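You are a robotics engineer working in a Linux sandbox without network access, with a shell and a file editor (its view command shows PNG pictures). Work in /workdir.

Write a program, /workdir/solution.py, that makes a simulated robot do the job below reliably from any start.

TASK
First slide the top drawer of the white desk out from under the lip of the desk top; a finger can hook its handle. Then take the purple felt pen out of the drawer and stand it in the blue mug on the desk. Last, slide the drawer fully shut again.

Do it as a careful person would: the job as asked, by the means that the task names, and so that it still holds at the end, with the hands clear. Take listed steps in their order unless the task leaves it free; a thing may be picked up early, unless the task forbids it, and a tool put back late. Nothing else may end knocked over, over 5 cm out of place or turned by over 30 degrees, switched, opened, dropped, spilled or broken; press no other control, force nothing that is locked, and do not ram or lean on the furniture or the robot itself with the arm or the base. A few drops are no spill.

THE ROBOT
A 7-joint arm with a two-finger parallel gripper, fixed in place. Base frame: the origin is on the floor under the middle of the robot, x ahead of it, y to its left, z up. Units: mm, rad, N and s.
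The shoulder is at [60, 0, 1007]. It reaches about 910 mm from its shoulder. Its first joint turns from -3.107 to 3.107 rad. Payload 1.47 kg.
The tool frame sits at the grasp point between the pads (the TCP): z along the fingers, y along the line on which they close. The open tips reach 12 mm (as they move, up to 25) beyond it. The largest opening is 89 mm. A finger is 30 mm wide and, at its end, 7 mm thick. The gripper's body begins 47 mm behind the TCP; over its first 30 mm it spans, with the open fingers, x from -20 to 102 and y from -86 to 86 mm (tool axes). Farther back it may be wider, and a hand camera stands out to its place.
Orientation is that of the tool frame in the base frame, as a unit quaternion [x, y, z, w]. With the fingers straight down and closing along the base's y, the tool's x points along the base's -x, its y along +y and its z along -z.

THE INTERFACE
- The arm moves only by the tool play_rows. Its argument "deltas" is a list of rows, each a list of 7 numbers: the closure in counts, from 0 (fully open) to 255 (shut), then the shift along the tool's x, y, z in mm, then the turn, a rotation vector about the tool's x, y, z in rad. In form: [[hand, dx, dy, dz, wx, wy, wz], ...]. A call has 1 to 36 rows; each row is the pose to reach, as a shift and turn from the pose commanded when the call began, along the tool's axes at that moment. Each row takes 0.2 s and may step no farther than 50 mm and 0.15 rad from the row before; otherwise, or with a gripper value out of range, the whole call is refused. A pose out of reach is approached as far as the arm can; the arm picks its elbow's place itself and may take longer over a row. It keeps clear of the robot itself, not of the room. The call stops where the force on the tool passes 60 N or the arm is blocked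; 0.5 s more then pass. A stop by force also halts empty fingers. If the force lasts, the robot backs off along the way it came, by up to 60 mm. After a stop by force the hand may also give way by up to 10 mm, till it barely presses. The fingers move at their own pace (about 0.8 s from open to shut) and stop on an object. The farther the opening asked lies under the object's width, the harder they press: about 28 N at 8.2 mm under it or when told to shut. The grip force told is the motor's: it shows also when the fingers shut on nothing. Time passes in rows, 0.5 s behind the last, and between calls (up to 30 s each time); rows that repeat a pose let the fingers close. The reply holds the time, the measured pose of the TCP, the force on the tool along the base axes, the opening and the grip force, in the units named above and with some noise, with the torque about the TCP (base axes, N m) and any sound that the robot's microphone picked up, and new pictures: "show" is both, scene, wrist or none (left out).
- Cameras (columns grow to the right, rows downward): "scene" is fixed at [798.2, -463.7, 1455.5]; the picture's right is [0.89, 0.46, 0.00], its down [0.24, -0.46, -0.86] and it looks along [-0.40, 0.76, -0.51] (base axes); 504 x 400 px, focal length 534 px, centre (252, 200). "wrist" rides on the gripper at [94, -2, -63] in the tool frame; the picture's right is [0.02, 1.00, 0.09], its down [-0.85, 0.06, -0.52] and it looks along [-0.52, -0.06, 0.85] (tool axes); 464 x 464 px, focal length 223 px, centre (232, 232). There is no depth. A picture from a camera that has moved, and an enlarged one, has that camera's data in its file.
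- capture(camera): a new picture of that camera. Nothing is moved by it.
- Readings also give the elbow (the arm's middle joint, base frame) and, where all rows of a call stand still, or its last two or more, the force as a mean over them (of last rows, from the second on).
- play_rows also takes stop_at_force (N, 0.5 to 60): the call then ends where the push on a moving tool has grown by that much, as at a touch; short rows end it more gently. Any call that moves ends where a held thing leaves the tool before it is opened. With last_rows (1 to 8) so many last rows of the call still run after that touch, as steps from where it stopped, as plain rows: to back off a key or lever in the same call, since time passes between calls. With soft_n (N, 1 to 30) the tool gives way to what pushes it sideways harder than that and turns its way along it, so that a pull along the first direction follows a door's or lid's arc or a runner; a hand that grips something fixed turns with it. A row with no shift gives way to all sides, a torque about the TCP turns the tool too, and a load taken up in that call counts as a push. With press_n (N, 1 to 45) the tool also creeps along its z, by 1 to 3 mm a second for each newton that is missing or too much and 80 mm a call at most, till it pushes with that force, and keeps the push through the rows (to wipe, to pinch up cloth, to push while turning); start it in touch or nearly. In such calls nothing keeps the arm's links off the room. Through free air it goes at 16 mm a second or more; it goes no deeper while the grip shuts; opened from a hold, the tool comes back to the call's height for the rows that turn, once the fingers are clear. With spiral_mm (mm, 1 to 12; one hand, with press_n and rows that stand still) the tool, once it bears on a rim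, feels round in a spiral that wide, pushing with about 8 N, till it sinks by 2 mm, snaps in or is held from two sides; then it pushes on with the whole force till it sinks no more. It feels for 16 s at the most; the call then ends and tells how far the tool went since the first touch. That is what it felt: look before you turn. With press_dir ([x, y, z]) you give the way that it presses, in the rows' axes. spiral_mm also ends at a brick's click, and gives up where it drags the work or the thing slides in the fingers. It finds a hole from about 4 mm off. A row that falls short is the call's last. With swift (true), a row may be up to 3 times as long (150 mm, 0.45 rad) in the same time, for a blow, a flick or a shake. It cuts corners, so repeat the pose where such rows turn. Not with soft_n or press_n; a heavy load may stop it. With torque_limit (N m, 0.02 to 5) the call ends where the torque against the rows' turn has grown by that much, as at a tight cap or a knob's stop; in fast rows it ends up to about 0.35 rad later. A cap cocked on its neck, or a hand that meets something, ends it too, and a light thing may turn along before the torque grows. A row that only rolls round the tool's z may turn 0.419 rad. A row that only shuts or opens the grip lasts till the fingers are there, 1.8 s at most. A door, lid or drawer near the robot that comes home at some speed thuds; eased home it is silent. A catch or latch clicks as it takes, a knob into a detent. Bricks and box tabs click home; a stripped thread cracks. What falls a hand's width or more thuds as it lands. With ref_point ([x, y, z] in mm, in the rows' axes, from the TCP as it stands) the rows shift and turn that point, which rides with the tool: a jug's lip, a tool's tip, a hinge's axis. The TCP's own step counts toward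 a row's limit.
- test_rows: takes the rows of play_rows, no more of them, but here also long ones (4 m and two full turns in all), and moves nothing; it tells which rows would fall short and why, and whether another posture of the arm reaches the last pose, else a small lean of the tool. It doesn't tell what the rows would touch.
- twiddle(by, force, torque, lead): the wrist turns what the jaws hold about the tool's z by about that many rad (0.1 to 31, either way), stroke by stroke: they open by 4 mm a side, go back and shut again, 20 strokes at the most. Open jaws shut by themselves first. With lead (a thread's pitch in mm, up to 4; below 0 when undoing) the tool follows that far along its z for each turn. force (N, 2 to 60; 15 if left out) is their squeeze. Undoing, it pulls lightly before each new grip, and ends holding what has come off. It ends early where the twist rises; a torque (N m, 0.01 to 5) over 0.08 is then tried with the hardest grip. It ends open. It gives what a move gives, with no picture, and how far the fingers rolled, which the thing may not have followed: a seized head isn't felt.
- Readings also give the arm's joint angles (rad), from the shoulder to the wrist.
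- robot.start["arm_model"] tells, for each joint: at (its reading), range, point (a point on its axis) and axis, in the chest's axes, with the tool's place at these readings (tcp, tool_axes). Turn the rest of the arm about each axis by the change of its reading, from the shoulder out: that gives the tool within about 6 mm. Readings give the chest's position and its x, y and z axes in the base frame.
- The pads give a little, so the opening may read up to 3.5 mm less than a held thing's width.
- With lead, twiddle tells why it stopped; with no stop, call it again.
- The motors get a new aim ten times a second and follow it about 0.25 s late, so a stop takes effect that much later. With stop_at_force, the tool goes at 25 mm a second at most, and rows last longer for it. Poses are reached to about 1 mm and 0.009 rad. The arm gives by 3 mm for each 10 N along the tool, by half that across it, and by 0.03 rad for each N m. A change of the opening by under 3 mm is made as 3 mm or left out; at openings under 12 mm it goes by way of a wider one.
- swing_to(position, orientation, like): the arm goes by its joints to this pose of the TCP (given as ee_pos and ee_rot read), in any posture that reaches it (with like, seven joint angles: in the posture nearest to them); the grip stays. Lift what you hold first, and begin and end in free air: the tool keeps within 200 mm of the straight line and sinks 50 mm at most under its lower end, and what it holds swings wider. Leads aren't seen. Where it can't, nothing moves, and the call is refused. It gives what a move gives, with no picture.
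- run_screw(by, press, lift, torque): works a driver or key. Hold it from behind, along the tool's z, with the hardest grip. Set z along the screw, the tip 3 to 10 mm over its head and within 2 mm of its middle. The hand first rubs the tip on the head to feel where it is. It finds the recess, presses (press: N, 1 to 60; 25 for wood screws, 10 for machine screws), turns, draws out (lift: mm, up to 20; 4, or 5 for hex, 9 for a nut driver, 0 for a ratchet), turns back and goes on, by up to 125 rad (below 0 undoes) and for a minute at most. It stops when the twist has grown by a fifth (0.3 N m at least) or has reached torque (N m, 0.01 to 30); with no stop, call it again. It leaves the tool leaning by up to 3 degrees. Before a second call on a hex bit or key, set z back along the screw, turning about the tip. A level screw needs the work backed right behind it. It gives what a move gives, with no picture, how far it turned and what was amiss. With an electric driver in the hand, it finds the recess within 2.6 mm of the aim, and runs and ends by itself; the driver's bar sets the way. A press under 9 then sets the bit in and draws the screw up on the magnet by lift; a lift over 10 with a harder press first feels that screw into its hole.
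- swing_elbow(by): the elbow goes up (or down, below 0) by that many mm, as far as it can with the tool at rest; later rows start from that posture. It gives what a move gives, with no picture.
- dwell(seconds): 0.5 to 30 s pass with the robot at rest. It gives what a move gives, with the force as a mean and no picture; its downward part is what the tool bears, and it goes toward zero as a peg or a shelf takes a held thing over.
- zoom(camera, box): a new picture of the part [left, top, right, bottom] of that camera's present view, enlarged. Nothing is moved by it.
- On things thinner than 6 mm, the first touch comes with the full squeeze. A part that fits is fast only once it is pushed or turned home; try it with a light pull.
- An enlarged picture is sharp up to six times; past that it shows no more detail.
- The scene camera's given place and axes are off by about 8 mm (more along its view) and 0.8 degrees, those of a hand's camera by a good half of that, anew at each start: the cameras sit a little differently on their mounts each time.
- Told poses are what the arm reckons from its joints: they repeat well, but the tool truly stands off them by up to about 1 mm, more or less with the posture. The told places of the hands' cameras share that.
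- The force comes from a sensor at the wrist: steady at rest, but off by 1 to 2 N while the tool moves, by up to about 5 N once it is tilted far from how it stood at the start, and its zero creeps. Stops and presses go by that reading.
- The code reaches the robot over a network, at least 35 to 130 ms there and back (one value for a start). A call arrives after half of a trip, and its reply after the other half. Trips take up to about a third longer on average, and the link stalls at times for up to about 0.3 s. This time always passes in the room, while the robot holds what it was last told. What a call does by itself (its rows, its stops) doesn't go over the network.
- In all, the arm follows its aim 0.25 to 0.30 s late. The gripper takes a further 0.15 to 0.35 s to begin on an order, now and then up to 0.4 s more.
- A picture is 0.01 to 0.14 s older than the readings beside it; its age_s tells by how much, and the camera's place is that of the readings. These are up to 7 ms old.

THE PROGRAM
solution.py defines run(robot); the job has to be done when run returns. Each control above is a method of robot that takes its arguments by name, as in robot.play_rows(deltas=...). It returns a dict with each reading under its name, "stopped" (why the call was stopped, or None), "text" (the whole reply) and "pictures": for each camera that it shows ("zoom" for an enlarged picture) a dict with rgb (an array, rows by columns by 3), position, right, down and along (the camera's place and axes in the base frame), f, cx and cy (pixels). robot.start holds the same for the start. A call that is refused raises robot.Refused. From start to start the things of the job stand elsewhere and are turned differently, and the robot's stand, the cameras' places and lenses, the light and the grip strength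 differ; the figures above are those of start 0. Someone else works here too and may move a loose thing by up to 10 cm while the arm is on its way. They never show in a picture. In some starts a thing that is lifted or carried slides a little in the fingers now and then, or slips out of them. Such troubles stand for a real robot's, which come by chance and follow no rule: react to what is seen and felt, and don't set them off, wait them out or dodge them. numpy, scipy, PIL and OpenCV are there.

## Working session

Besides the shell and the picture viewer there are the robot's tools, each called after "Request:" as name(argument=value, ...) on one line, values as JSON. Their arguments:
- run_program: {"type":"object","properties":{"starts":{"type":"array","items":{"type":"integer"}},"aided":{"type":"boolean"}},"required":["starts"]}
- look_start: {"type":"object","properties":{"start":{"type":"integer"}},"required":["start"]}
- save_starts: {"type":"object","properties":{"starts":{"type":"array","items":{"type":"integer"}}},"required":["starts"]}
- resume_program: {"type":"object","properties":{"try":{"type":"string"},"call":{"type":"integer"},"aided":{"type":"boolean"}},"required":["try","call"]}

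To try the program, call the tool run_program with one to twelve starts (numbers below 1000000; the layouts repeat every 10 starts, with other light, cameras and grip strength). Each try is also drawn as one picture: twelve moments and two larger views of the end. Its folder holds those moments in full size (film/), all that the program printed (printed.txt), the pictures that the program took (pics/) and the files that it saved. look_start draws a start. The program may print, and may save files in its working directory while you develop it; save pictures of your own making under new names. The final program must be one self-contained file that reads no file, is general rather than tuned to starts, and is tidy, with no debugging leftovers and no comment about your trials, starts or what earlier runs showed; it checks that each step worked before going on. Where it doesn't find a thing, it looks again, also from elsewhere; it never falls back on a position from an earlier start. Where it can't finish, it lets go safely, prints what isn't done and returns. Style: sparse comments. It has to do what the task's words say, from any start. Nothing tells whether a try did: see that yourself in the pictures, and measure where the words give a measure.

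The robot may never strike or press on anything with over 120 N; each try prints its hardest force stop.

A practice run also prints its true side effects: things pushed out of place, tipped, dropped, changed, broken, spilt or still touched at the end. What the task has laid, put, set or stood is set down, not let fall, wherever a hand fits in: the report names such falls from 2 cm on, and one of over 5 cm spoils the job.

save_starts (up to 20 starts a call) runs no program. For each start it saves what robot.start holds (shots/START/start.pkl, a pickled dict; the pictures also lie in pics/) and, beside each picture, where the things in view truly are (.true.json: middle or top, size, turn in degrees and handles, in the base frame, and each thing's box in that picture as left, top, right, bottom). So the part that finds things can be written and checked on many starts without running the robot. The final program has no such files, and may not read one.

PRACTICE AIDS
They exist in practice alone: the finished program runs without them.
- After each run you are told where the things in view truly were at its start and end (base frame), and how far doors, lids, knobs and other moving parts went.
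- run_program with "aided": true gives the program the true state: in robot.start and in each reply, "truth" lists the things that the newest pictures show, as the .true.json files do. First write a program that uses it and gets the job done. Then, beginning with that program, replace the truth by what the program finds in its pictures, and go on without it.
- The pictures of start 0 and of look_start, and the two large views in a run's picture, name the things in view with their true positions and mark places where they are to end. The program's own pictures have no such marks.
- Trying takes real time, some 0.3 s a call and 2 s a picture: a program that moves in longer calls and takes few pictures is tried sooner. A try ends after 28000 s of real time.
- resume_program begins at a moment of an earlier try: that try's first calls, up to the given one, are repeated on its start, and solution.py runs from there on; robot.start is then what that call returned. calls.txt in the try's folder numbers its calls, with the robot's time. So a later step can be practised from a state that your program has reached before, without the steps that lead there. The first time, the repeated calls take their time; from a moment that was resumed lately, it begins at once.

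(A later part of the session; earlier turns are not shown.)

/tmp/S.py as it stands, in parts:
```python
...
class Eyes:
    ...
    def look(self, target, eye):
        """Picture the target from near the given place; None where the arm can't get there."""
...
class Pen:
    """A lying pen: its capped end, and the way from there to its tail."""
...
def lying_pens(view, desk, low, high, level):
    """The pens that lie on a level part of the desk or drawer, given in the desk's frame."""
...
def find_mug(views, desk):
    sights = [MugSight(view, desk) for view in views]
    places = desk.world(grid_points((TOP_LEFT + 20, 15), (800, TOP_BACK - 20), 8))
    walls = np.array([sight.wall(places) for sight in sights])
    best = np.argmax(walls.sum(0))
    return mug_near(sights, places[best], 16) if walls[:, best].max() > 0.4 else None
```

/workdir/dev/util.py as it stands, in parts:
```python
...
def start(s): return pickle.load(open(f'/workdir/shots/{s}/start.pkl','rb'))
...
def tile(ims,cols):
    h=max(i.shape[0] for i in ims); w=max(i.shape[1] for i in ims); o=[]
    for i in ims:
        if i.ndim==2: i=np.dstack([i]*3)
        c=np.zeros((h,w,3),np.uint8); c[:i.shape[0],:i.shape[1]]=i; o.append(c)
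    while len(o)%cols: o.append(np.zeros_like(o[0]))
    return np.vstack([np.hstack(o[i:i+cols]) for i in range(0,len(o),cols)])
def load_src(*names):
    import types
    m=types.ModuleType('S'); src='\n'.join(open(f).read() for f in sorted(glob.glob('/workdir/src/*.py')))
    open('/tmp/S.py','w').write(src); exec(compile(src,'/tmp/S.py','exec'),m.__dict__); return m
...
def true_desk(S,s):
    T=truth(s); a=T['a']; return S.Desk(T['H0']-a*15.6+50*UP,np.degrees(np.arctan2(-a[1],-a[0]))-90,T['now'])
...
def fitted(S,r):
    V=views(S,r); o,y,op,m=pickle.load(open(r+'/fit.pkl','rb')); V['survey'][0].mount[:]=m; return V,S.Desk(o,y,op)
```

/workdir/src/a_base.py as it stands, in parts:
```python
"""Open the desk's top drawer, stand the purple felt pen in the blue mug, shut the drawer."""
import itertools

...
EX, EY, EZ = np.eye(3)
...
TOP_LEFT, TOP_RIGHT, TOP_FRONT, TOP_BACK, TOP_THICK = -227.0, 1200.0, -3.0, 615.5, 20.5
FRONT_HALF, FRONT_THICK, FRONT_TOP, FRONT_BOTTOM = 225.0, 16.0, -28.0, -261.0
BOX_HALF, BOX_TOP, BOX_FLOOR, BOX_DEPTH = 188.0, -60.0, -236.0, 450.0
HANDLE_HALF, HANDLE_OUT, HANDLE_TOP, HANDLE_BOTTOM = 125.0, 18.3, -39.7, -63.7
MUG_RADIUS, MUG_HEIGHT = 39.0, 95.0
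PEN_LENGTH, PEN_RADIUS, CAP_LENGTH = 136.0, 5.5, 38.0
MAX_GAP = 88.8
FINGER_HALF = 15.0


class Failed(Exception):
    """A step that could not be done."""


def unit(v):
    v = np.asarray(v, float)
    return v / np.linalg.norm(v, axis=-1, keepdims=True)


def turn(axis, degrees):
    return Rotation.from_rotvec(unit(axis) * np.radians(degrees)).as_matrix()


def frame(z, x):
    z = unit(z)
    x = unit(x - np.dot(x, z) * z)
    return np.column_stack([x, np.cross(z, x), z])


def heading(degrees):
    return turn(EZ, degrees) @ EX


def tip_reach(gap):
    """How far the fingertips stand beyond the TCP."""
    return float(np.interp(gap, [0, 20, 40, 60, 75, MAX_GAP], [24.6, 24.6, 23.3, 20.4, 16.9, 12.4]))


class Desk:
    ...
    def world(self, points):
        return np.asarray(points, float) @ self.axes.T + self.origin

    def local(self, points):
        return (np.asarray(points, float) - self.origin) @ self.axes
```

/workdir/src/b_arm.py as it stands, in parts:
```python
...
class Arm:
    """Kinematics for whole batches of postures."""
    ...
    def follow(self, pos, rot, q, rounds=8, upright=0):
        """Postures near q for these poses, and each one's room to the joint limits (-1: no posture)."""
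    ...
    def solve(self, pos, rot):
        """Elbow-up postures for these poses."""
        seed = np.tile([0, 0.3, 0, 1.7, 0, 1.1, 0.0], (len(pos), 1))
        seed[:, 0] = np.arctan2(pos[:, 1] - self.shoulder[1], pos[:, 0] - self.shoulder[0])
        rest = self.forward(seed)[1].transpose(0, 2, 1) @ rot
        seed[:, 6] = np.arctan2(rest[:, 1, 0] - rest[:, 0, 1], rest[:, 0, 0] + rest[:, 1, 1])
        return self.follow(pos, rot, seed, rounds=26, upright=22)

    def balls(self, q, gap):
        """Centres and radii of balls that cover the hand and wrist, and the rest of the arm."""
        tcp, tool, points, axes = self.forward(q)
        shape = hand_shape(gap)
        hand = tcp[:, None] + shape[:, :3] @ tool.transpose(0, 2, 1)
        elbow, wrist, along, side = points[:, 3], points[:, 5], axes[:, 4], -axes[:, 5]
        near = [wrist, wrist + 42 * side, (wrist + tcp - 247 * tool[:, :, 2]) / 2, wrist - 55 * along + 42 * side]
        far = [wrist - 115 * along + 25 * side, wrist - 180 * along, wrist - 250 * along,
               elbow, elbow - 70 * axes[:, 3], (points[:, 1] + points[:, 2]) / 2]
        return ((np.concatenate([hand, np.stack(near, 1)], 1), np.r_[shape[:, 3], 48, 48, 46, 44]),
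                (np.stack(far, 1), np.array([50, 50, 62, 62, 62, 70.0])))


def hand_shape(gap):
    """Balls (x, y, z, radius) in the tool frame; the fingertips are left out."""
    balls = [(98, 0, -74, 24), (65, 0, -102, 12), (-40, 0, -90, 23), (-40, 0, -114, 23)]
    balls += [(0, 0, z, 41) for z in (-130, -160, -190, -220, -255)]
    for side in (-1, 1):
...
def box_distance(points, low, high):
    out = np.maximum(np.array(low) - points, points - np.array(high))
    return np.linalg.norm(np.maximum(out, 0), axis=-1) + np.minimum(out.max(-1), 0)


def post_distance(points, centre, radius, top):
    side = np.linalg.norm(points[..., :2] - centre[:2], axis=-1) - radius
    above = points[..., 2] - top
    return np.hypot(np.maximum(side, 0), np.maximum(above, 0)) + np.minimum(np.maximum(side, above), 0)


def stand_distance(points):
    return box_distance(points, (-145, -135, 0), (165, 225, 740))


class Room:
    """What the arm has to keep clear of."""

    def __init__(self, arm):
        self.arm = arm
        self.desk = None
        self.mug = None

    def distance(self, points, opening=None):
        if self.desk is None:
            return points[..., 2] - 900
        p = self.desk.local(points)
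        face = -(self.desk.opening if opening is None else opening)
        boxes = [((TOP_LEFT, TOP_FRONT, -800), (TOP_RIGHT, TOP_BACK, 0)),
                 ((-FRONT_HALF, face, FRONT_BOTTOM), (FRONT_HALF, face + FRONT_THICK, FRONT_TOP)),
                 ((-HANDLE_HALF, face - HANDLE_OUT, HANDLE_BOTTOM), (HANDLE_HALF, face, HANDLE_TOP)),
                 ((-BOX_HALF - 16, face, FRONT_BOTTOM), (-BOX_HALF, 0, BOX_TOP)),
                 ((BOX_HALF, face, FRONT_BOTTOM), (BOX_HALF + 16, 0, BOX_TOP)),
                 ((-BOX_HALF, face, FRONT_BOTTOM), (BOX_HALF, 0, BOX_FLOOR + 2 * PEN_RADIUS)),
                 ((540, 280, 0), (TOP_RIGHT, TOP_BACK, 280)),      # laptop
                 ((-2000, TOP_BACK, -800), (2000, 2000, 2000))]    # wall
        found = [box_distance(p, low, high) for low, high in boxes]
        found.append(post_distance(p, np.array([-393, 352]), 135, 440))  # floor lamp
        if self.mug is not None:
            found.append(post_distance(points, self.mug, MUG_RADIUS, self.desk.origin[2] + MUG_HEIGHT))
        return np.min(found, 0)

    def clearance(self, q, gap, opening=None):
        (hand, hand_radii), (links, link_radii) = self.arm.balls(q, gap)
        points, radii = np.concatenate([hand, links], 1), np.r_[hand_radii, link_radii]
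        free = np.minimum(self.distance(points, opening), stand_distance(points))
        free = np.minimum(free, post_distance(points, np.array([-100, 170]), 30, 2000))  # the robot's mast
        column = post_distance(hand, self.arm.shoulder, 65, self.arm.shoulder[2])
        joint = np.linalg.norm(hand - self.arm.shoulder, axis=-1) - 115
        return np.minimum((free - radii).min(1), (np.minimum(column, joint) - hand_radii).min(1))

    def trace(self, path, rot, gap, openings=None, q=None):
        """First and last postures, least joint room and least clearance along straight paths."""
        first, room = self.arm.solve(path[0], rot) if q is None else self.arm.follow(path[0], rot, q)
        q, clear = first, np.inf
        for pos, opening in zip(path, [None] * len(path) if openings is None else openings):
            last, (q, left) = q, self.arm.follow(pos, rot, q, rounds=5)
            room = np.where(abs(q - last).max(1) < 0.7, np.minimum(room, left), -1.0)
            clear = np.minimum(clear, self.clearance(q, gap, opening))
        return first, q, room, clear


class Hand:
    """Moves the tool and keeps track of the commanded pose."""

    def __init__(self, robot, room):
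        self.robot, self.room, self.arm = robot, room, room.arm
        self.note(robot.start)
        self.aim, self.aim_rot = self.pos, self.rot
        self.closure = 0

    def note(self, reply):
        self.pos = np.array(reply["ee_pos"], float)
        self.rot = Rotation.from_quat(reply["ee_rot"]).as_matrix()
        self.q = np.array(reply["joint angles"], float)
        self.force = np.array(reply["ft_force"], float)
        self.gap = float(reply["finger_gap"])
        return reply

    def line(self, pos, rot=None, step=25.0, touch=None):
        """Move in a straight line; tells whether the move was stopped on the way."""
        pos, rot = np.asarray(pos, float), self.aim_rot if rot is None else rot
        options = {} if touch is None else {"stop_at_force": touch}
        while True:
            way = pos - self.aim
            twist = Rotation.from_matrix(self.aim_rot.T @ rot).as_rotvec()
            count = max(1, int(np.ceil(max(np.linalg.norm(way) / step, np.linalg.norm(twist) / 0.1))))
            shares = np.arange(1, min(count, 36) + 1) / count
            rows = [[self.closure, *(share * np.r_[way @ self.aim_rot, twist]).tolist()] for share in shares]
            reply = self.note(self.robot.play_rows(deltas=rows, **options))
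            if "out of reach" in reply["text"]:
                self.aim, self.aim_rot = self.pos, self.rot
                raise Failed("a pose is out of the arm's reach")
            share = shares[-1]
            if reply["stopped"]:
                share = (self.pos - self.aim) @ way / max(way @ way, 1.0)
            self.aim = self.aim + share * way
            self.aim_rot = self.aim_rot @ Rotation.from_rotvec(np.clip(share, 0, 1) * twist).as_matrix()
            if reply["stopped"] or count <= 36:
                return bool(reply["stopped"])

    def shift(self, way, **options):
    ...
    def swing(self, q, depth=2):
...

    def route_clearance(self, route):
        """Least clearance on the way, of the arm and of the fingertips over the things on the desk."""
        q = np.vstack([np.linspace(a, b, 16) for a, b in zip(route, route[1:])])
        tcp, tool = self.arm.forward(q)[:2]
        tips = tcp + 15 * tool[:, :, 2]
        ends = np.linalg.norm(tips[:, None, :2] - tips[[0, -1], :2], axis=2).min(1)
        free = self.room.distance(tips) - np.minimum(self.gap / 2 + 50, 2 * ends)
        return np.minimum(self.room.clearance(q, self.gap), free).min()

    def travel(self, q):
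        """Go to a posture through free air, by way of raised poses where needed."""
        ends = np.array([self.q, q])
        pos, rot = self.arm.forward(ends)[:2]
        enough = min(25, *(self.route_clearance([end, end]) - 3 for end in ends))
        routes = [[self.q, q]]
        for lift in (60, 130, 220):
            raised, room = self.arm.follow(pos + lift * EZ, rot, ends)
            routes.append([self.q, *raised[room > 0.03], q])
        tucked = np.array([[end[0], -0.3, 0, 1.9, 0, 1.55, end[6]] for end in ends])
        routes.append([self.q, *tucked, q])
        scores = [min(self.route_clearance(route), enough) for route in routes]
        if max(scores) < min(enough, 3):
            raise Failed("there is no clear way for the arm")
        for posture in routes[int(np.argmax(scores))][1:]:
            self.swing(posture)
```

View /workdir/dev/v.png

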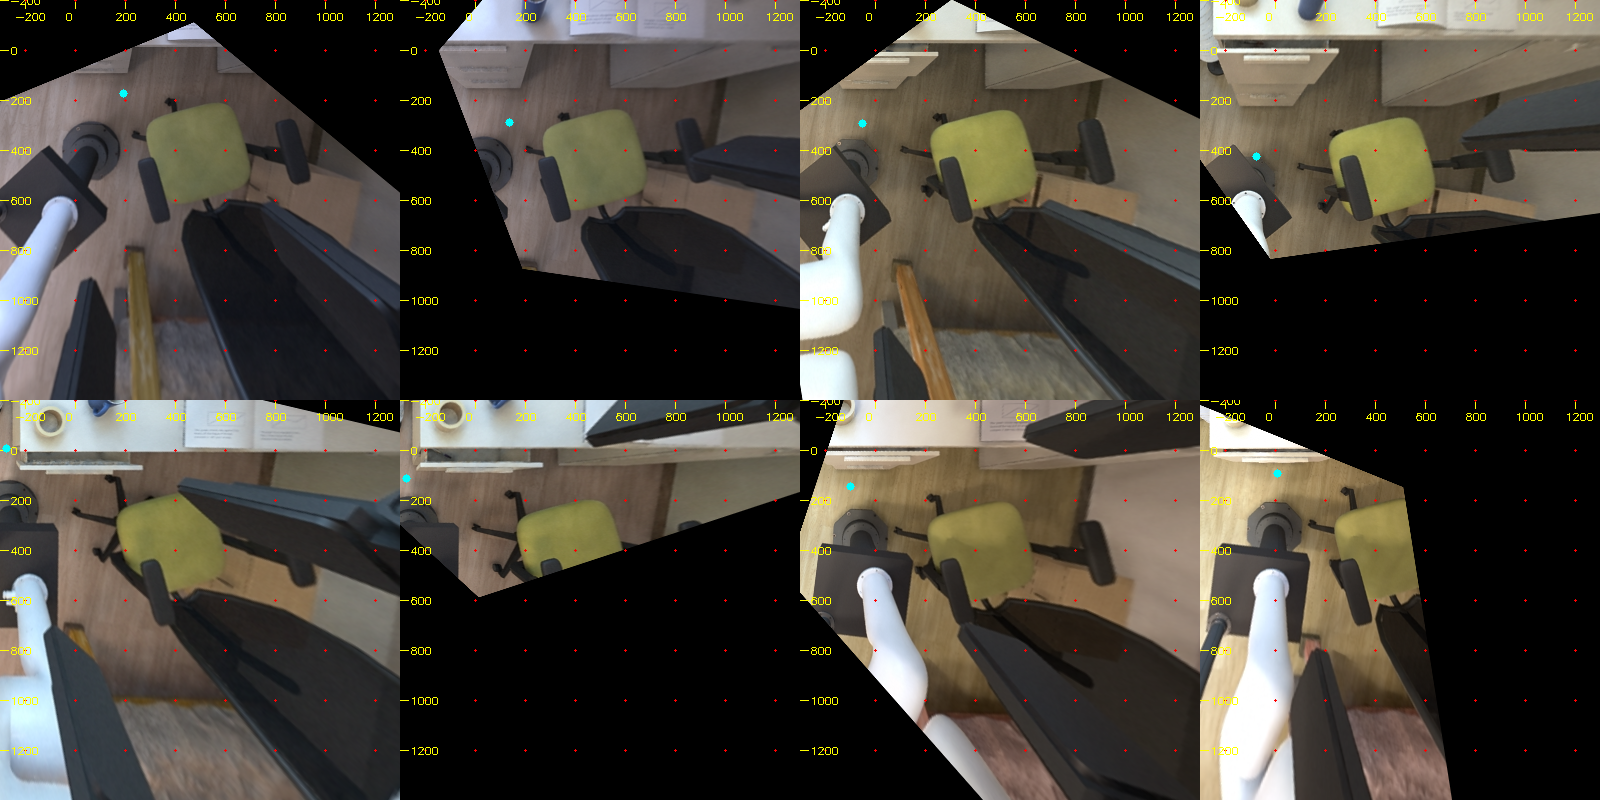

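```bash
cd /workdir && python - <<'E'
s=open('src/b_arm.py').read()
i=s.index("class Room:"); j=s.index("class Hand:")
s=s[:i]+'''class Room:
    """What the arm, and the pen that it may hold, have to keep clear of."""

    def __init__(self, arm):
        self.arm = arm
        self.desk = None
        self.mug = None
        self.clutter = CLUTTER_HEIGHT

    def distance(self, points, opening=None, floors=True):
        if self.desk is None:
            return points[..., 2] - 880
        p = self.desk.local(points)
        face = -(self.desk.opening if opening is None else opening)
        boxes = [((TOP_LEFT, TOP_FRONT, -TOP_THICK), (TOP_RIGHT, TOP_BACK, 0)),
                 ((-FRONT_HALF, face, FRONT_BOTTOM), (FRONT_HALF, face + FRONT_THICK, FRONT_TOP)),
                 ((-BOX_HALF, face, FRONT_BOTTOM), (BOX_HALF, face + BOX_FRONT, BOX_TOP)),
                 ((-HANDLE_HALF, face - HANDLE_OUT, HANDLE_BOTTOM), (HANDLE_HALF, face, HANDLE_TOP)),
                 ((-BOX_HALF - 16, face, FRONT_BOTTOM), (-BOX_HALF, 0, BOX_TOP)),
                 ((BOX_HALF, face, FRONT_BOTTOM), (BOX_HALF + 16, 0, BOX_TOP)),
                 ((TOP_LEFT, 0, -800), (-BOX_HALF, TOP_BACK, 0)),
                 ((BOX_HALF, 0, -800), (TOP_RIGHT, TOP_BACK, 0)),
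                 *KEEP_OUT]
        if floors:
            boxes += [((-BOX_HALF, face, FRONT_BOTTOM), (BOX_HALF, TOP_BACK, BOX_FLOOR + 2 * PEN_RADIUS)),
                      ((TOP_LEFT + 15, 15, -5), (TOP_RIGHT, TOP_BACK, self.clutter))]
        found = [box_distance(p, low, high) for low, high in boxes]
        found += [post_distance(p, *FLOOR_LAMP), post_distance(points, *ROBOT_MAST), stand_distance(points)]
        if self.mug is not None:
            found.append(post_distance(points, self.mug, MUG_RADIUS, self.mug[2] + MUG_HEIGHT))
            if floors:
                found.append(post_distance(points, self.mug, MUG_HANDLE_REACH, self.mug[2] + MUG_HEIGHT - 8))
        return np.min(found, 0)

    def clearance(self, q, gap, opening=None):
        (hand, hand_radii), (links, link_radii) = self.arm.balls(q, gap)
        points, radii = np.concatenate([hand, links], 1), np.r_[hand_radii, link_radii]
        own = self.arm.own_distance(hand) - hand_radii
        return np.minimum((self.distance(points, opening) - radii).min(1), own.min(1))

    def trace(self, path, rot, gap, openings=None, q=None):
        """First and last postures, least joint room and least clearance along straight paths."""
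        first, room = self.arm.solve(path[0], rot) if q is None else self.arm.follow(path[0], rot, q)
        q, clear = first, np.inf
        for pos, opening in zip(path, [None] * len(path) if openings is None else openings):
            last, (q, left) = q, self.arm.follow(pos, rot, q, rounds=5)
            room = np.where(abs(q - last).max(1) < 0.7, np.minimum(room, left), -1.0)
            clear = np.minimum(clear, self.clearance(q, gap, opening))
        return first, q, room, clear

    def overhang(self, points):
        """How far points are from having the desk or the drawer under them."""
        p = self.desk.local(points)[..., :2]
        return np.maximum(0, np.minimum(box_distance(p, (TOP_LEFT + 60, 40), (TOP_RIGHT, TOP_BACK)),
                                        box_distance(p, (-140, 70 - self.desk.opening), (140, 100))))


class Router:
    """Finds a way through free air between two postures. `extra` are balls that ride with the tool."""

    def __init__(self, room, gap, extra, carrying):
        self.room, self.arm = room, room.arm
        self.gap, self.extra, self.carrying = gap, extra, carrying
        self.known = {}

    def stops_near(self, q):
        pos, rot = self.arm.forward(q[None])[:2]
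        outward = unit((pos[0] - self.arm.shoulder) * [1, 1, 0])
        shifts = np.array([up * EZ + out * outward for up in (0, 70, 150, 260) for out in (0, -90, 90, 180)])[1:]
        stops, room = self.arm.follow(pos + shifts, rot, np.tile(q, (len(shifts), 1)), rounds=12)
        return [q, *stops[room > 0.03], np.array([q[0], -0.3, 0, 1.9, 0, 1.55, q[6]])]

    def cost(self, a, b):
        cost = abs(b - a).max() + 0.5 * np.linalg.norm((b - a)[:4]) + 0.2 * (a is not b)
        if self.carrying:
            cost += self.room.overhang(self.arm.forward(np.linspace(a, b, 9))[0]).max() / 40
        return cost

    def clearances(self, a, b):
        key = (a.tobytes(), b.tobytes())
        if key not in self.known:
            q = np.linspace(a, b, 2 + int(max(abs(b - a).max() / 0.08, abs(b - a)[:4].max() / 0.03)))
            tcp, tool = self.arm.forward(q)[:2]
            points = tcp[:, None] + self.extra[:, :3] @ tool.transpose(0, 2, 1)
            free = np.minimum(self.room.distance(points), self.arm.own_distance(points)) - self.extra[:, 3]
            self.known[key] = q, np.minimum(self.room.clearance(q, self.gap), free.min(1))
        return self.known[key]

    def route(self, start, goal):
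        def passes(a, b, margin):
            q, clear = self.clearances(a, b)
            near_ends = [self.clearances(end, end)[1][0] - 2 + 2.5 * margin * abs(q - end).max(1)
                         for end in (start, goal)]
            return (clear >= np.minimum(margin, np.minimum(*near_ends))).all()

        pairs = sorted(itertools.product(self.stops_near(start), self.stops_near(goal)),
                       key=lambda pair: self.cost(start, pair[0]) + self.cost(*pair) + self.cost(pair[1], goal))
        for margin, (a, b) in itertools.product((30, 15, 5), pairs):
            if passes(start, a, margin) and passes(b, goal, margin) and passes(a, b, margin):
                return [stop for stop in (a, b) if stop is not start and stop is not goal] + [goal]
        raise Failed("there is no clear way for the arm")


'''+s[j:]
i=s.index("    def route_clearance")
s=s[:i]+'''    def travel(self, q):
        extra = [(0, side * (self.gap / 2 + 5), tip_reach(self.gap) - 10, 18) for side in (-1, 1)]
        if self.held is not None:
            extra += [(*point, 10) for point in self.held.points(8)]
        for posture in Router(self.room, self.gap, np.array(extra), self.held is not None).route(self.q, q):
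            self.swing(posture)
'''
s=s.replace('''                (np.stack(far, 1), np.array([50, 50, 62, 62, 62, 70.0])))
''','''                (np.stack(far, 1), np.array([50, 50, 62, 62, 62, 70.0])))

    def own_distance(self, points):
        """Distance to the arm's own column and shoulder."""
        column = post_distance(points, self.shoulder, 65, self.shoulder[2])
        return np.minimum(column, np.linalg.norm(points - self.shoulder, axis=-1) - 115)
''')
s=s.replace('''        self.note(robot.start)
        self.aim, self.aim_rot = self.pos, self.rot
        self.closure = 0
''','''        self.closure = 0
        self.held = None
        self.note(robot.start)
        self.aim, self.aim_rot = self.pos, self.rot
''')
s=s.replace('''            if reply["stopped"] or count <= 36:
                return bool(reply["stopped"])
''','''            self.check_hold()
            if reply["stopped"] or count <= 36:
                return bool(reply["stopped"])

    def check_hold(self):
        if self.held is not None and self.gap < THINNEST_HOLD:
            self.held = None
            raise Missed("the pen slipped out of the fingers")
''')
s=s.replace('''        if reply["stopped"]:
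            self.aim, self.aim_rot = self.pos, self.rot
            raise Failed(reply["stopped"])
        self.aim, self.aim_rot = pos, rot
''','''        self.aim, self.aim_rot = (self.pos, self.rot) if reply["stopped"] else (pos, rot)
        self.check_hold()
        if reply["stopped"]:
            raise Failed(reply["stopped"])
''')
s=s.replace("return box_distance(points, (-145, -135, 0), (165, 225, 740))","return box_distance(points, *ROBOT_STAND)")
open('src/b_arm.py','w').write(s)
s=open('src/a_base.py').read()
s=s.replace("BOX_HALF, BOX_TOP, BOX_FLOOR, BOX_DEPTH = 188.0, -60.0, -236.0, 450.0","BOX_HALF, BOX_TOP, BOX_FLOOR, BOX_FRONT, BOX_BACK = 188.0, -60.0, -236.0, 27.0, 460.0")
s=s.replace("MUG_RADIUS, MUG_HEIGHT = 39.0, 95.0","""DRAWER_TRAVEL = 365.0
CLUTTER_HEIGHT = 55.0
FLOOR_LAMP = (np.array([-393, 352]), 135, 440)
KEEP_OUT = [((540, 280, 0), (TOP_RIGHT, TOP_BACK, 280)),     # laptop
            ((250, -1000, -800), (1000, -250, -70)),         # chair
            ((400, -1200, -800), (1100, -620, 400)),         # its back
            ((-2000, TOP_BACK, -800), (2000, 2000, 2000))]   # wall

MUG_RADIUS, MUG_HEIGHT, MUG_FLOOR, MUG_HANDLE_REACH = 39.0, 95.0, 8.0, 78.0""")
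s=s.replace("FINGER_HALF = 15.0\n","""FINGER_HALF = 15.0
THINNEST_HOLD = 4.0
ROBOT_STAND = ((-145, -135, 0), (165, 225, 740))
ROBOT_MAST = (np.array([-100, 170]), 30, 2000)
""")
s=s.replace('''def unit(v):''','''class Missed(Failed):
    """A step that is worth another go after a new look."""


def unit(v):''')
open('src/a_base.py','w').write(s)
E
cat > src/f_plan.py <<'E'
# ---------------------------------------------------------------- choosing poses

HOOK_HEIGHT, HOOK_SEAT = -64.0, 116.0
PEN_GAP = 26.0
HOVER = 55.0


def free_travel(desk):
    """How far the drawer can come out before it nears its stop or the robot's stand."""
    x = np.linspace(-FRONT_HALF, FRONT_HALF, 91)
    outline = np.column_stack([x, -HANDLE_OUT * (abs(x) <= HANDLE_HALF), np.full(len(x), -100)])
    for opening in np.arange(60, DRAWER_TRAVEL, 2):
        if stand_distance(desk.world(outline - opening * EY)).min() < 12:
            return opening
    return DRAWER_TRAVEL


def cheapest(cost, allowed):
    return int(np.argmin(np.where(allowed, cost, np.inf))) if allowed.any() else None


def hook_pose(desk, end, tilt, slant, flip):
    """Tool axes for hooking the handle from one end, and the way from the TCP to the hooking corner."""
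    along, (tilt, slant) = -end * desk.right, np.radians([tilt, slant])
    ahead = along * np.cos(slant) + desk.inward * np.sin(slant)
    aside = along * np.sin(slant) - desk.inward * np.cos(slant)
    z, upper = ahead * np.sin(tilt) - EZ * np.cos(tilt), ahead * np.cos(tilt) + EZ * np.sin(tilt)
    return frame(z, flip * upper), tip_reach(MAX_GAP) * z + FINGER_HALF * upper - MAX_GAP / 2 * aside


def plan_hook(room, wanted):
    desk = room.desk
    options = np.array(list(itertools.product((-1, 1), (45, 35, 55), (45, 52), (1, -1))))
    end, tilt, slant, flip = options.T
    rot, corner = (np.array(column) for column in zip(*(hook_pose(desk, *option) for option in options)))
    aside = 24 * end[:, None] * desk.right
    for goal in np.arange(wanted, desk.opening + 10, -15):
        openings = np.linspace(desk.opening, goal, 7)
        pull = [desk.world(np.outer(end, HOOK_SEAT * EX) + [0, -opening - 6, HOOK_HEIGHT]) - corner
                for opening in openings]
        path = [pull[0] + aside - 40 * desk.inward + 30 * EZ, *pull, pull[-1] + aside, pull[-1] + aside + 70 * EZ]
        q, _, joint_room, clear = room.trace(path, rot, MAX_GAP, [openings[0], *openings, goal, goal])
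        cost = abs(tilt - 45) / 100 + abs(slant - 45) / 50 - np.minimum(joint_room, 0.5)
        best = cheapest(cost, (joint_room > 0.12) & (clear > 3))
        if best is not None:
            return SimpleNamespace(end=end[best], corner=corner[best], q=q[best], goal=goal)
    return None


def finger_points():
    """Points on the edges of the shut fingers."""
    tip = tip_reach(0)
    sections = [(7, tip), *((15, z) for z in np.arange(tip - 8, tip - 45, -6))]
    return np.array([(x * FINGER_HALF, y * half, z) for half, z in sections for x in (-1, 1) for y in (-1, 1)])


def plan_push(room, wanted):
    """Shut fingers that slide the drawer by its front: inward from outside it, or outward from inside."""
    desk, points = room.desk, finger_points()
    sense = 1 if wanted < desk.opening else -1
    rot, place, cost = [], [], []
    for x, tilt, lean, roll in itertools.product((0, -80, 80, -155, 155), (45, 30, 60, 12), (0, -25, 25), range(4)):
        axes = turn(EX, sense * tilt) @ turn(EY, lean) @ frame(-EZ, heading(90 * roll))
        offsets = points @ axes.T
        first = offsets[np.argmax(sense * offsets[:, 1])]
        on_handle = sense > 0 and abs(x) < HANDLE_HALF
        touch = (x, -HANDLE_OUT, -53) if on_handle else (x, 0 if sense > 0 else FRONT_THICK, -48)
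        rot.append(desk.axes @ axes)
        place.append(touch - first * [0, 1, 1] - axes[0, 2] * tip_reach(0) * EX)
        cost.append(abs(x) / 500 + abs(tilt - 45) / 150 + abs(lean) / 150 + 0.15 * (roll % 2 == 0))
    rot, place = np.array(rot), desk.world(place)
    for goal in np.arange(wanted, desk.opening, sense * 40):
        openings = np.linspace(desk.opening, goal, 7)
        push = [place - opening * desk.inward for opening in openings]
        before, after = push[0] - sense * 9 * desk.inward, push[-1] - sense * 20 * desk.inward
        path = [before + 60 * EZ, before, *push, after, after + 60 * EZ]
        q, _, joint_room, clear = room.trace(path, rot, 0, [openings[0]] * 2 + [*openings] + [goal] * 2)
        fits = stand_distance(before[:, None] + points @ rot.transpose(0, 2, 1)).min(1) > 3
        best = cheapest(cost - np.minimum(joint_room, 0.5), (joint_room > 0.12) & (clear > 4) & fits)
        if best is not None:
            return SimpleNamespace(q=q[best], before=before[best], start=push[0][best], end=push[-1][best],
                                   way=sense * desk.inward, goal=goal)
    return None


def plan_insertion(room, held, q_now):
    """The pose in which the held pen stands on the mug's floor, leaning a little."""
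    top, foot = sorted(held.points(2), key=np.linalg.norm)
    own = frame(foot - top, EZ)
    rot, pos, above, cost = [], [], [], []
    for azimuth, lean, aside in itertools.product(range(0, 360, 15), (8, 16, 24), (0, -10, 10)):
        axes = frame(-EZ, heading(azimuth)) @ turn(EY, -lean) @ turn(EX, aside)
        slope = axes[:, 2] / -axes[2, 2] + EZ
        rot.append(axes @ own.T)
        centred = room.mug - rot[-1] @ foot
        pos.append(centred + MUG_FLOOR * EZ + unit(slope) * max(6, 87 * np.linalg.norm(slope) - 19))
        above.append(centred + (MUG_HEIGHT + 25) * EZ)
        cost.append(abs(lean - 14) / 40 + abs(aside) / 60)
    rot, pos, above = np.array(rot), np.array(pos), np.array(above)
    away = pos - 35 * rot[:, :, 2] + 10 * EZ
    q, _, joint_room, clear = room.trace([above, (above + pos) / 2, pos, away, away + 70 * EZ], rot, PEN_GAP)
    cost = cost - np.minimum(joint_room, 0.5) - np.minimum(clear, 25) / 80 + 0.04 * abs(q - q_now).max(1)
    best = cheapest(cost, (joint_room > 0.1) & (clear > 4))
    if best is None:
        return None
    return SimpleNamespace(q=q[best], above=above[best], pos=pos[best], cost=cost[best])


def segment_distance(points, pen):
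    along = np.clip((points - pen.head) @ pen.axis, 0, PEN_LENGTH)
    return np.linalg.norm(points - pen.head - along[..., None] * pen.axis, axis=-1)


def pen_in_tool(pen, pos, rot):
    return Pen((pen.head - pos) @ rot, pen.axis @ rot, pen.purple)


def grasp_pose(pen, by_cap, tilt, roll, camera):
    """The pose with the fingertips on the ground beside one end of the pen, tilted toward its other end."""
    along = pen.axis if by_cap else -pen.axis
    end = pen.points(2)[0 if by_cap else 1]
    sin, cos = np.sin(np.radians(tilt)), np.cos(np.radians(tilt))
    up = turn(along, roll) @ EZ
    z, forward = along * sin - up * cos, along * cos + up * sin
    depth = PEN_RADIUS - (PEN_GAP / 2 + 6) * abs(np.sin(np.radians(roll)))
    heel = end + (4 + tilt / 8) * along - depth * up
    return heel + FINGER_HALF * forward - tip_reach(PEN_GAP) * z, frame(z, camera * forward)


def plan_grasp(room, pen, others, q_now):
    desk = room.desk
    in_drawer = desk.local(pen.head)[2] < -100
    middle = -np.sign(desk.local(pen.points(3)[1])[0])
    exits = [(x * middle, y, 210) for x in (0, 70) for y in (0, -50, -110, -170, 50)] if in_drawer else [(0, 0, 80)]
    options = list(itertools.product((True, False), (12, 0, 22, 33), (0, -8, 8), (1, -1)))
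    poses = [grasp_pose(pen, *option) for option in options]
    to_mug = {}
    for (by_cap, tilt, roll, camera), pose in zip(options, poses):
        if by_cap and roll == 0:
            insertion = plan_insertion(room, pen_in_tool(pen, *pose), q_now)
            to_mug[tilt, camera] = np.inf if insertion is None else insertion.cost
    cost = [0.25 * (not by_cap) + abs(tilt - 12) / 60 + abs(roll) / 10 + 0.3 * (camera < 0) + to_mug[tilt, camera]
            for by_cap, tilt, roll, camera in options]
    pos, rot, cost = (np.repeat(column, len(exits), 0) for column in (*zip(*poses), cost))
    leave = np.tile(exits, (len(options), 1)) @ desk.axes.T
    lifts = [HOVER * EZ + share * leave for share in np.linspace(1, 0, 12)]
    q, _, joint_room, clear = room.trace([*(pos + lift for lift in lifts), pos + 25 * EZ, pos], rot, PEN_GAP)
    pen_clear = np.min([room.distance(pen.points(8) + lift[:, None], floors=False).min(1) for lift in lifts], 0)
    lying_clear = room.distance(pen.points(8) + HOVER * EZ, floors=False).min()
    tips = np.array(list(itertools.product((-15, 0, 15), (-20, -13, 13, 20), [tip_reach(PEN_GAP) - 4])))
    tips = pos[:, None] + tips @ rot.transpose(0, 2, 1)
    tip_clear = np.min([np.full(len(pos), 10.0), *(segment_distance(tips, other).min(1) - PEN_RADIUS
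                                                   for other in others)], 0)
    cost = (cost - np.minimum(joint_room, 0.5) - np.minimum(clear, 16) / 14 - np.minimum(pen_clear, 35) / 60
            - tip_clear / 12 + np.linalg.norm(leave[:, :2], axis=1) / 1500)
    allowed = np.isfinite(cost) & (joint_room > 0.08) & (clear > 1) & (pen_clear > min(15, lying_clear - 1))
    best = cheapest(cost, allowed)
    if best is None:
        return None
    return SimpleNamespace(option=options[best // len(exits)], pos=pos[best], q=q[best], leave=leave[best],
                           clear=clear[best])
E
cd dev; cat > t_plan.py <<'E'
from util import *
S=load_src(); np.set_printoptions(suppress=True,linewidth=220)
OP={0:331.7,1:350,2:304.6,3:235,4:250.7,6:269.6,7:356.5,9:314.5}
for s in range(10):
    V,D=fitted(S,f'/workdir/runs/011_start{s}'); st=start(s); arm=S.Arm(st); room=S.Room(arm); room.desk=D; room.mug=S.find_mug(V['survey']+V['near'],D)
    t=time.time(); w=S.free_travel(D); h=S.plan_hook(room,w); print(s,'free',w,'hook',h.end,h.goal,h.q.round(1),round(time.time()-t,1))
    t=time.time(); r=S.Router(room,88.8,np.array([[0,49,2,18],[0,-49,2,18.]]),False).route(np.array(st['joint angles']),h.q); print('   route',len(r),round(time.time()-t,1))
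    D.opening=h.goal
    if h.goal<w-10:
        p=S.plan_push(room,w); print('   more',p and p.goal)
        if p: D.opening=p.goal
    if s in OP:
        o=D.opening; D.opening=OP[s]; pens=S.lying_pens(V['drawer'][0],D,(-195,-OP[s]+20),(195,-OP[s]+460),-236); D.opening=o
        for p in pens: p.head=p.head-(o-OP[s])*D.inward
        pen=[p for p in pens if p.purple][0]; t=time.time(); g=S.plan_grasp(room,pen,[p for p in pens if not p.purple],h.q)
        print('   grasp',g and (g.option,g.leave@D.axes,g.q.round(1),g.clear.round(1)),round(time.time()-t,1))
        if g:
            held=S.pen_in_tool(pen,*S.grasp_pose(pen,*g.option)); i=S.plan_insertion(room,held,g.q); t=time.time()
            R=S.Router(room,10,np.array([(*p,10) for p in held.points(8)]),True); r=R.route(g.q,i.q)
            print('   insert',i.q.round(1),round(i.cost,2),len(r),max(room.overhang(arm.forward(np.linspace(a,b,9))[0]).max() for a,b in zip([g.q]+r,r)).round(),round(time.time()-t,1))
    t=time.time()
    while D.opening>0:
        p=S.plan_push(room,0)
        if p is None: print('   NO PUSH'); break
        print('   push',p.goal,D.local(p.start).round(),(arm.forward(p.q[None])[1][0][:,2]@D.axes).round(2),round(time.time()-t,1)); D.opening=p.goal
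E
sed -i 's/^import itertools$/import itertools\nfrom types import SimpleNamespace/' ../src/a_base.py; python t_plan.py
```

```text
0 free 342.0 hook 1 342.0 [ 0.3  0.6 -0.   2.   1.4  0.8  0.7] 0.0
   route 2 0.0
   grasp ((True, 22, 0, 1), array([  0., -50., 210.]), array([ 0.9,  0.3,  0. ,  2.2, -0.6,  0.7,  1.8]), np.float64(18.8)) 1.4
   insert [0.5 0.5 0.  1.6 1.  0.3 2. ] -0.55 2 0.0 0.1
   push 0.0 [ 165. -370.  -41.] [-0.42  0.64 -0.64] 0.2
1 free 360.0 hook 1 360.0 [0.2 0.6 0.  2.  1.2 0.9 0.7] 0.0
   route 2 0.0
   grasp ((True, 33, 0, 1), array([  -0., -110.,  210.]), array([ 0.4,  0.1,  0. ,  2.5,  1.2,  0.5, -2. ]), np.float64(17.9)) 1.5
   insert [ 0.6  0.5  0.   1.5 -0.5  0.5 -2.4] -0.69 2 0.0 0.1
   push 0.0 [  90. -407.  -46.] [-0.42  0.64 -0.64] 0.2
2 free 314.0 hook 1 314.0 [-0.3  0.7  0.   1.9  0.9  1.   0.6] 0.0
   route 2 0.0
   grasp ((True, 12, 8, 1), array([  0.,   0., 210.]), array([-0.1, -0.1, -0. ,  2.6,  0.2,  0.9, -2.2]), np.float64(3.3)) 1.4
   insert [0.2 0.1 0.  2.1 2.3 0.4 0.7] -0.41 2 0.0 0.2
   push 0.0 [  10. -361.  -46.] [-0.42  0.64 -0.64] 0.2
3 free 250.0 hook 1 250.0 [0.5 0.7 0.  2.  1.  1.  0.5] 0.0
   route 2 0.0
   grasp None 1.4
   push 0.0 [  10. -297.  -46.] [-0.42  0.64 -0.64] 0.2
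4 free 352.0 hook 1 247.0 [-0.5  0.4 -0.   2.4  1.4  0.8  0.4] 0.3
   route 2 0.0
   more 352.0
   grasp ((True, 12, 0, 1), array([  0.,   0., 210.]), array([ 0.4, -0.1,  0. ,  2.6, -0.2,  0.8,  2.4]), np.float64(19.1)) 1.4
   insert [-0.2  0.7 -0.   1.3  0.7  0.2  2.4] -0.27 2 0.0 0.1
   push 0.0 [ 165. -380.  -41.] [-0.42  0.64 -0.64] 0.2
5 free 365.0 hook -1 365.0 [-0.4  0.2 -0.   2.8  1.9  0.8  0.1] 0.1
   route 3 0.1
   push 0.0 [  -0. -411.  -46.] [-0.    0.71 -0.71] 0.2
6 free 282.0 hook 1 282.0 [-1.2  0.6  0.   2.   0.9  1.   0.5] 0.0
   route 1 0.0
   grasp None 1.5
   push 0.0 [  10. -329.  -46.] [-0.42  0.64 -0.64] 0.2
7 free 365.0 hook -1 365.0 [ 0.5  0.2 -0.   2.8  2.6  0.6  0.1] 0.0
   route 2 0.1
   grasp ((False, 12, 0, -1), array([  0.,   0., 210.]), array([ 0.3,  0.2, -0. ,  2.2, -0.2,  0.9, -0.6]), np.float64(19.1)) 1.4
   insert [ 0.8  0.8  0.   1.3  0.1 -0.  -0.1] -0.72 2 0.0 0.1
   push 0.0 [   0. -411.  -46.] [ 0.    0.71 -0.71] 0.2
8 free 106.0 hook 1 106.0 [-1.   0.9  0.   1.4  0.4  1.4  0.5] 0.0
   route 2 0.0
   push 0.0 [   0. -152.  -46.] [ 0.    0.71 -0.71] 0.2
9 free 330.0 hook 1 330.0 [-1.1  0.7 -0.   1.9  1.   1.   0.7] 0.0
   route 2 0.0
   grasp None 1.4
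   push 0.0 [  80. -376.  -46.] [-0.    0.71 -0.71] 0.2
```

```bash
cd /workdir/dev; cat > t_g.py <<'E'
from util import *
S=load_src(); np.set_printoptions(suppress=True,linewidth=220)
OP={0:331.7,1:350,2:304.6,3:235,4:250.7,6:269.6,7:356.5,9:314.5}
for s in range(10):
    T=true_desk(S,s); print(s,'robot',T.local([0,0,0])[:2].round(),round(T.yaw),'stand corners',T.local([[160,-130,0],[160,220,0],[-140,220,0],[-140,-130,0]])[:,:2].round().tolist())
for s in (2,3,6,9):
    V,D=fitted(S,f'/workdir/runs/011_start{s}'); st=start(s); arm=S.Arm(st); room=S.Room(arm); room.desk=D; room.mug=S.find_mug(V['survey']+V['near'],D)
    o=S.free_travel(D); D.opening=OP[s]; pens=S.lying_pens(V['drawer'][0],D,(-195,-OP[s]+20),(195,-OP[s]+460),-236); D.opening=o
    for p in pens: p.head=p.head-(o-OP[s])*D.inward
    pen=[p for p in pens if p.purple][0]; print(s,D.local(pen.points(2)).round().tolist())
    for opt in S.itertools.product((True,False),(0,12,22,33),(0,),(1,-1)):
        P,R=S.grasp_pose(pen,*opt); q,rm=arm.solve(P[None],R[None]); (h,hr),(l,lr)=arm.balls(q,26); pts=np.r_[h[0],l[0]]; c=room.distance(pts)-np.r_[hr,lr]; i=np.argmin(c)
        print('  ',opt,rm.round(2),c.min().round(),i,D.local(pts[i]).round(),q[0].round(1))
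E
python t_g.py
```

```text
0 robot [ -80. -647.] -43 stand corners [[126.0, -634.0], [-112.0, -377.0], [-332.0, -581.0], [-95.0, -838.0]]
1 robot [-154. -651.] -39 stand corners [[52.0, -652.0], [-168.0, -380.0], [-401.0, -568.0], [-182.0, -841.0]]
2 robot [-265. -512.] -49 stand corners [[-62.0, -477.0], [-325.0, -246.0], [-523.0, -472.0], [-260.0, -703.0]]
3 robot [-255. -501.] 1 stand corners [[-97.0, -633.0], [-93.0, -283.0], [-393.0, -280.0], [-397.0, -630.0]]
4 robot [ -21. -561.] -83 stand corners [[127.0, -418.0], [-220.0, -375.0], [-257.0, -673.0], [91.0, -716.0]]
5 robot [-486. -133.] -5 stand corners [[-316.0, -249.0], [-344.0, 100.0], [-643.0, 75.0], [-615.0, -274.0]]
6 robot [-219. -477.] -91 stand corners [[-92.0, -314.0], [-442.0, -321.0], [-436.0, -621.0], [-86.0, -614.0]]
7 robot [-509. -250.] 5 stand corners [[-362.0, -395.0], [-328.0, -47.0], [-627.0, -18.0], [-660.0, -367.0]]
8 robot [-448. -130.] -46 stand corners [[-244.0, -106.0], [-494.0, 138.0], [-704.0, -76.0], [-453.0, -321.0]]
9 robot [-235. -531.] -93 stand corners [[-115.0, -363.0], [-464.0, -385.0], [-446.0, -684.0], [-97.0, -663.0]]
2 [[0.0, -239.0, -230.0], [-130.0, -199.0, -230.0]]
   (True, 0, 0, 1) [0.64] -4.0 12 [ -31. -277. -147.] [-0.   0.9  0.   2.5 -0.  -0.3 -2. ]
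   (True, 0, 0, -1) [0.64] -4.0 17 [ -31. -277. -147.] [-0.   0.9  0.   2.5 -0.  -0.3  1.2]
   (True, 12, 0, 1) [0.14] -9.0 10 [  -3. -263. -119.] [0.1 0.9 0.  2.3 1.4 0.2 2.9]
   (True, 12, 0, -1) [0.87] -9.0 15 [  -3. -263. -119.] [ 0.1  0.9  0.   2.3  1.4  0.2 -0.2]
   (True, 22, 0, 1) [-0.02] -15.0 11 [  29. -265.  -92.] [-0.1  0.9  0.   2.3  1.1  0.4  3.1]
   (True, 22, 0, -1) [0.89] -15.0 16 [  29. -265.  -92.] [-0.1  0.9 -0.   2.3  1.1  0.4 -0.1]
   (True, 33, 0, 1) [-0.06] -23.0 11 [  53. -273. -103.] [-0.2  0.9  0.   2.2  0.9  0.6 -3.1]
   (True, 33, 0, -1) [0.98] -23.0 16 [  53. -273. -103.] [-0.2  0.9 -0.   2.2  0.9  0.6  0. ]
   (False, 0, 0, 1) [0.57] 15.0 2 [-150. -192. -122.] [ 0.3  0.9 -0.   2.6 -0.  -0.4  1.5]
   (False, 0, 0, -1) [0.58] -23.0 0 [-205. -175. -138.] [ 0.3  0.9 -0.   2.6 -0.  -0.4 -1.7]
   (False, 12, 0, 1) [0.24] -10.0 3 [-175. -184. -106.] [ 0.3  0.9  0.   2.3 -2.   0.2 -2.8]
   (False, 12, 0, -1) [0.84] -20.0 1 [-196. -178. -123.] [ 0.3  0.9 -0.   2.3 -2.   0.2  0.3]
   (False, 22, 0, 1) [0.16] -30.0 3 [-195. -178. -117.] [ 0.4  0.9  0.   2.4 -1.8  0.4 -2.9]
   (False, 22, 0, -1) [0.81] -29.0 5 [-176. -184.  -60.] [ 0.4  0.9 -0.   2.4 -1.8  0.4  0.2]
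   (False, 33, 0, 1) [0.11] -43.0 4 [-190. -180.  -98.] [ 0.6  0.9  0.   2.3 -1.6  0.6 -2.9]
   (False, 33, 0, -1) [0.83] -43.0 4 [-190. -180.  -98.] [ 0.6  0.9  0.   2.3 -1.6  0.6  0.2]
3 [[-55.0, -188.0, -230.0], [-178.0, -129.0, -230.0]]
   (True, 0, 0, 1) [0.74] -11.0 10 [ -83. -201. -120.] [ 1.2  0.9 -0.   2.4  0.  -0.2 -1.5]
   (True, 0, 0, -1) [0.74] -23.0 0 [  16. -222. -138.] [ 1.2  0.9 -0.   2.4  0.  -0.2  1.7]
   (True, 12, 0, 1) [-0.06] -21.0 10 [ -62. -211. -119.] [ 1.3  0.9  0.   2.2  1.7  0.2 -3.1]
   (True, 12, 0, -1) [0.95] -30.0 0 [  31. -229. -157.] [ 1.3  0.9 -0.   2.2  1.7  0.2  0. ]
   (True, 22, 0, 1) [-0.08] -31.0 11 [ -30. -217.  -92.] [ 1.1  0.9 -0.   2.2  1.6  0.4 -3.1]
   (True, 22, 0, -1) [0.94] -35.0 0 [  41. -234. -176.] [1.1 0.9 0.  2.2 1.6 0.4 0. ]
   (True, 33, 0, 1) [-0.08] -42.0 11 [  -8. -228. -103.] [ 1.   1.  -0.   2.2  1.4  0.6 -3.1]
   (True, 33, 0, -1) [0.97] -42.0 16 [  -8. -228. -103.] [1.  1.  0.  2.2 1.4 0.6 0. ]
   (False, 0, 0, 1) [0.81] -30.0 2 [-197. -120. -122.] [ 1.5  0.9 -0.   2.4  0.  -0.2  1.9]
   (False, 0, 0, -1) [0.81] -17.0 11 [-168. -152.  -87.] [ 1.5  0.9 -0.   2.4  0.  -0.2 -1.2]
   (False, 12, 0, 1) [0.02] -44.0 16 [-195. -139.  -87.] [ 1.4  0.9  0.   2.2 -1.1  0.2  3. ]
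   (False, 12, 0, -1) [0.98] -44.0 11 [-195. -139.  -87.] [ 1.4  0.9  0.   2.2 -1.1  0.2 -0.1]
   (False, 22, 0, 1) [0.06] -38.0 11 [-203.  -99.  -92.] [ 1.6  0.9  0.   2.1 -1.   0.4  3. ]
   (False, 22, 0, -1) [1.03] -38.0 16 [-203.  -99.  -92.] [ 1.6  0.9  0.   2.1 -1.   0.4 -0.2]
   (False, 33, 0, 1) [0.08] -31.0 10 [-206.  -89. -130.] [ 1.7  1.  -0.   2.  -0.9  0.6  3. ]
   (False, 33, 0, -1) [1.06] -31.0 15 [-206.  -89. -130.] [ 1.7  1.   0.   2.  -0.9  0.6 -0.2]
6 [[-18.0, -23.0, -230.0], [-143.0, -78.0, -230.0]]
   (True, 0, 0, 1) [0.62] -13.0 6 [-36. -31. -22.] [-0.5  1.  -0.   2.2 -0.   0.  -2.4]
   (True, 0, 0, -1) [1.01] -13.0 6 [-36. -31. -22.] [-0.5  1.  -0.   2.2 -0.   0.   0.7]
   (True, 12, 0, 1) [0.21] -31.0 7 [ 10. -10.   6.] [-0.5  1.   0.   2.   0.4  0.3 -2.8]
   (True, 12, 0, -1) [1.07] -31.0 7 [ 10. -10.   6.] [-0.5  1.  -0.   2.   0.4  0.3  0.3]
   (True, 22, 0, 1) [0.18] -45.0 7 [46.  6. -4.] [-0.5  1.   0.   1.8  0.4  0.6 -2.9]
   (True, 22, 0, -1) [1.02] -45.0 7 [46.  6. -4.] [-0.5  1.  -0.   1.8  0.4  0.6  0.3]
   (True, 33, 0, 1) [0.16] -52.0 8 [102.  31.   6.] [-0.6  1.1  0.   1.6  0.4  0.9 -2.9]
   (True, 33, 0, -1) [0.91] -52.0 8 [102.  31.   6.] [-0.6  1.1 -0.   1.6  0.4  0.9  0.2]
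   (False, 0, 0, 1) [0.79] 3.0 2 [-162.  -87. -122.] [-0.3  0.9 -0.   2.4  0.  -0.2  0.9]
   (False, 0, 0, -1) [0.79] -13.0 0 [-215. -110. -138.] [-0.3  0.9 -0.   2.4  0.  -0.2 -2.3]
   (False, 12, 0, 1) [0.1] -21.0 3 [-186.  -98. -106.] [-0.4  0.9 -0.   2.2 -2.1  0.2  3. ]
   (False, 12, 0, -1) [0.92] -11.0 5 [-159.  -86.  -53.] [-0.4  0.9 -0.   2.2 -2.1  0.2 -0.2]
   (False, 22, 0, 1) [-0.09] -40.0 5 [-187.  -98.  -60.] [-0.2  0.9 -0.   2.2 -2.2  0.4 -3.1]
   (False, 22, 0, -1) [0.86] -40.0 5 [-187.  -98.  -60.] [-0.2  0.9 -0.   2.2 -2.2  0.4  0. ]
   (False, 33, 0, 1) [0.02] -45.0 4 [-200. -104.  -98.] [-0.1  0.9  0.   2.3 -2.1  0.6 -3. ]
   (False, 33, 0, -1) [0.89] -45.0 4 [-200. -104.  -98.] [-0.1  0.9 -0.   2.3 -2.1  0.6  0.1]
9 [[-4.0, -31.0, -230.0], [129.0, -62.0, -230.0]]
   (True, 0, 0, 1) [1.03] -9.0 6 [ 15. -35. -22.] [-0.6  1.   0.   1.9  0.   0.2  1.3]
   (True, 0, 0, -1) [1.03] -9.0 6 [ 15. -35. -22.] [-0.6  1.   0.   1.9  0.   0.2 -1.9]
   (True, 12, 0, 1) [0.97] -19.0 7 [-34. -24.   6.] [-0.6  1.   0.   1.9 -0.8  0.3  2.1]
   (True, 12, 0, -1) [1.03] -19.0 7 [-34. -24.   6.] [-0.6  1.   0.   1.9 -0.8  0.3 -1.1]
   (True, 22, 0, 1) [0.62] -29.0 7 [-73. -15.  -4.] [-0.5  1.   0.   1.8 -1.1  0.4  2.4]
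   (True, 22, 0, -1) [1.02] -29.0 7 [-73. -15.  -4.] [-0.5  1.  -0.   1.8 -1.1  0.4 -0.7]
   (True, 33, 0, 1) [0.42] -38.0 7 [-113.   -5.  -23.] [-0.4  1.1 -0.   1.8 -1.3  0.6  2.6]
   (True, 33, 0, -1) [1.] -38.0 7 [-113.   -5.  -23.] [-0.4  1.1  0.   1.8 -1.3  0.6 -0.5]
   (False, 0, 0, 1) [0.97] -17.0 17 [ 120.  -14. -147.] [-0.8  1.1  0.   1.7  0.   0.3 -2. ]
   (False, 0, 0, -1) [0.97] -23.0 0 [ 205.  -80. -138.] [-0.8  1.1 -0.   1.7  0.   0.3  1.1]
   (False, 12, 0, 1) [0.65] -13.0 17 [ 137.  -18. -145.] [-0.8  1.1 -0.   1.6  0.4  0.5 -2.4]
   (False, 12, 0, -1) [0.93] -20.0 1 [ 196.  -78. -123.] [-0.8  1.1  0.   1.6  0.4  0.5  0.7]
   (False, 22, 0, 1) [0.53] -30.0 3 [ 195.  -77. -117.] [-0.9  1.2  0.   1.4  0.5  0.8 -2.5]
   (False, 22, 0, -1) [0.87] -29.0 5 [176. -73. -60.] [-0.9  1.2 -0.   1.4  0.5  0.8  0.6]
   (False, 33, 0, 1) [0.47] -43.0 4 [190. -76. -98.] [-0.9  1.3  0.   1.2  0.5  1.  -2.6]
   (False, 33, 0, -1) [0.72] -43.0 4 [190. -76. -98.] [-0.9  1.3  0.   1.2  0.5  1.   0.6]
```

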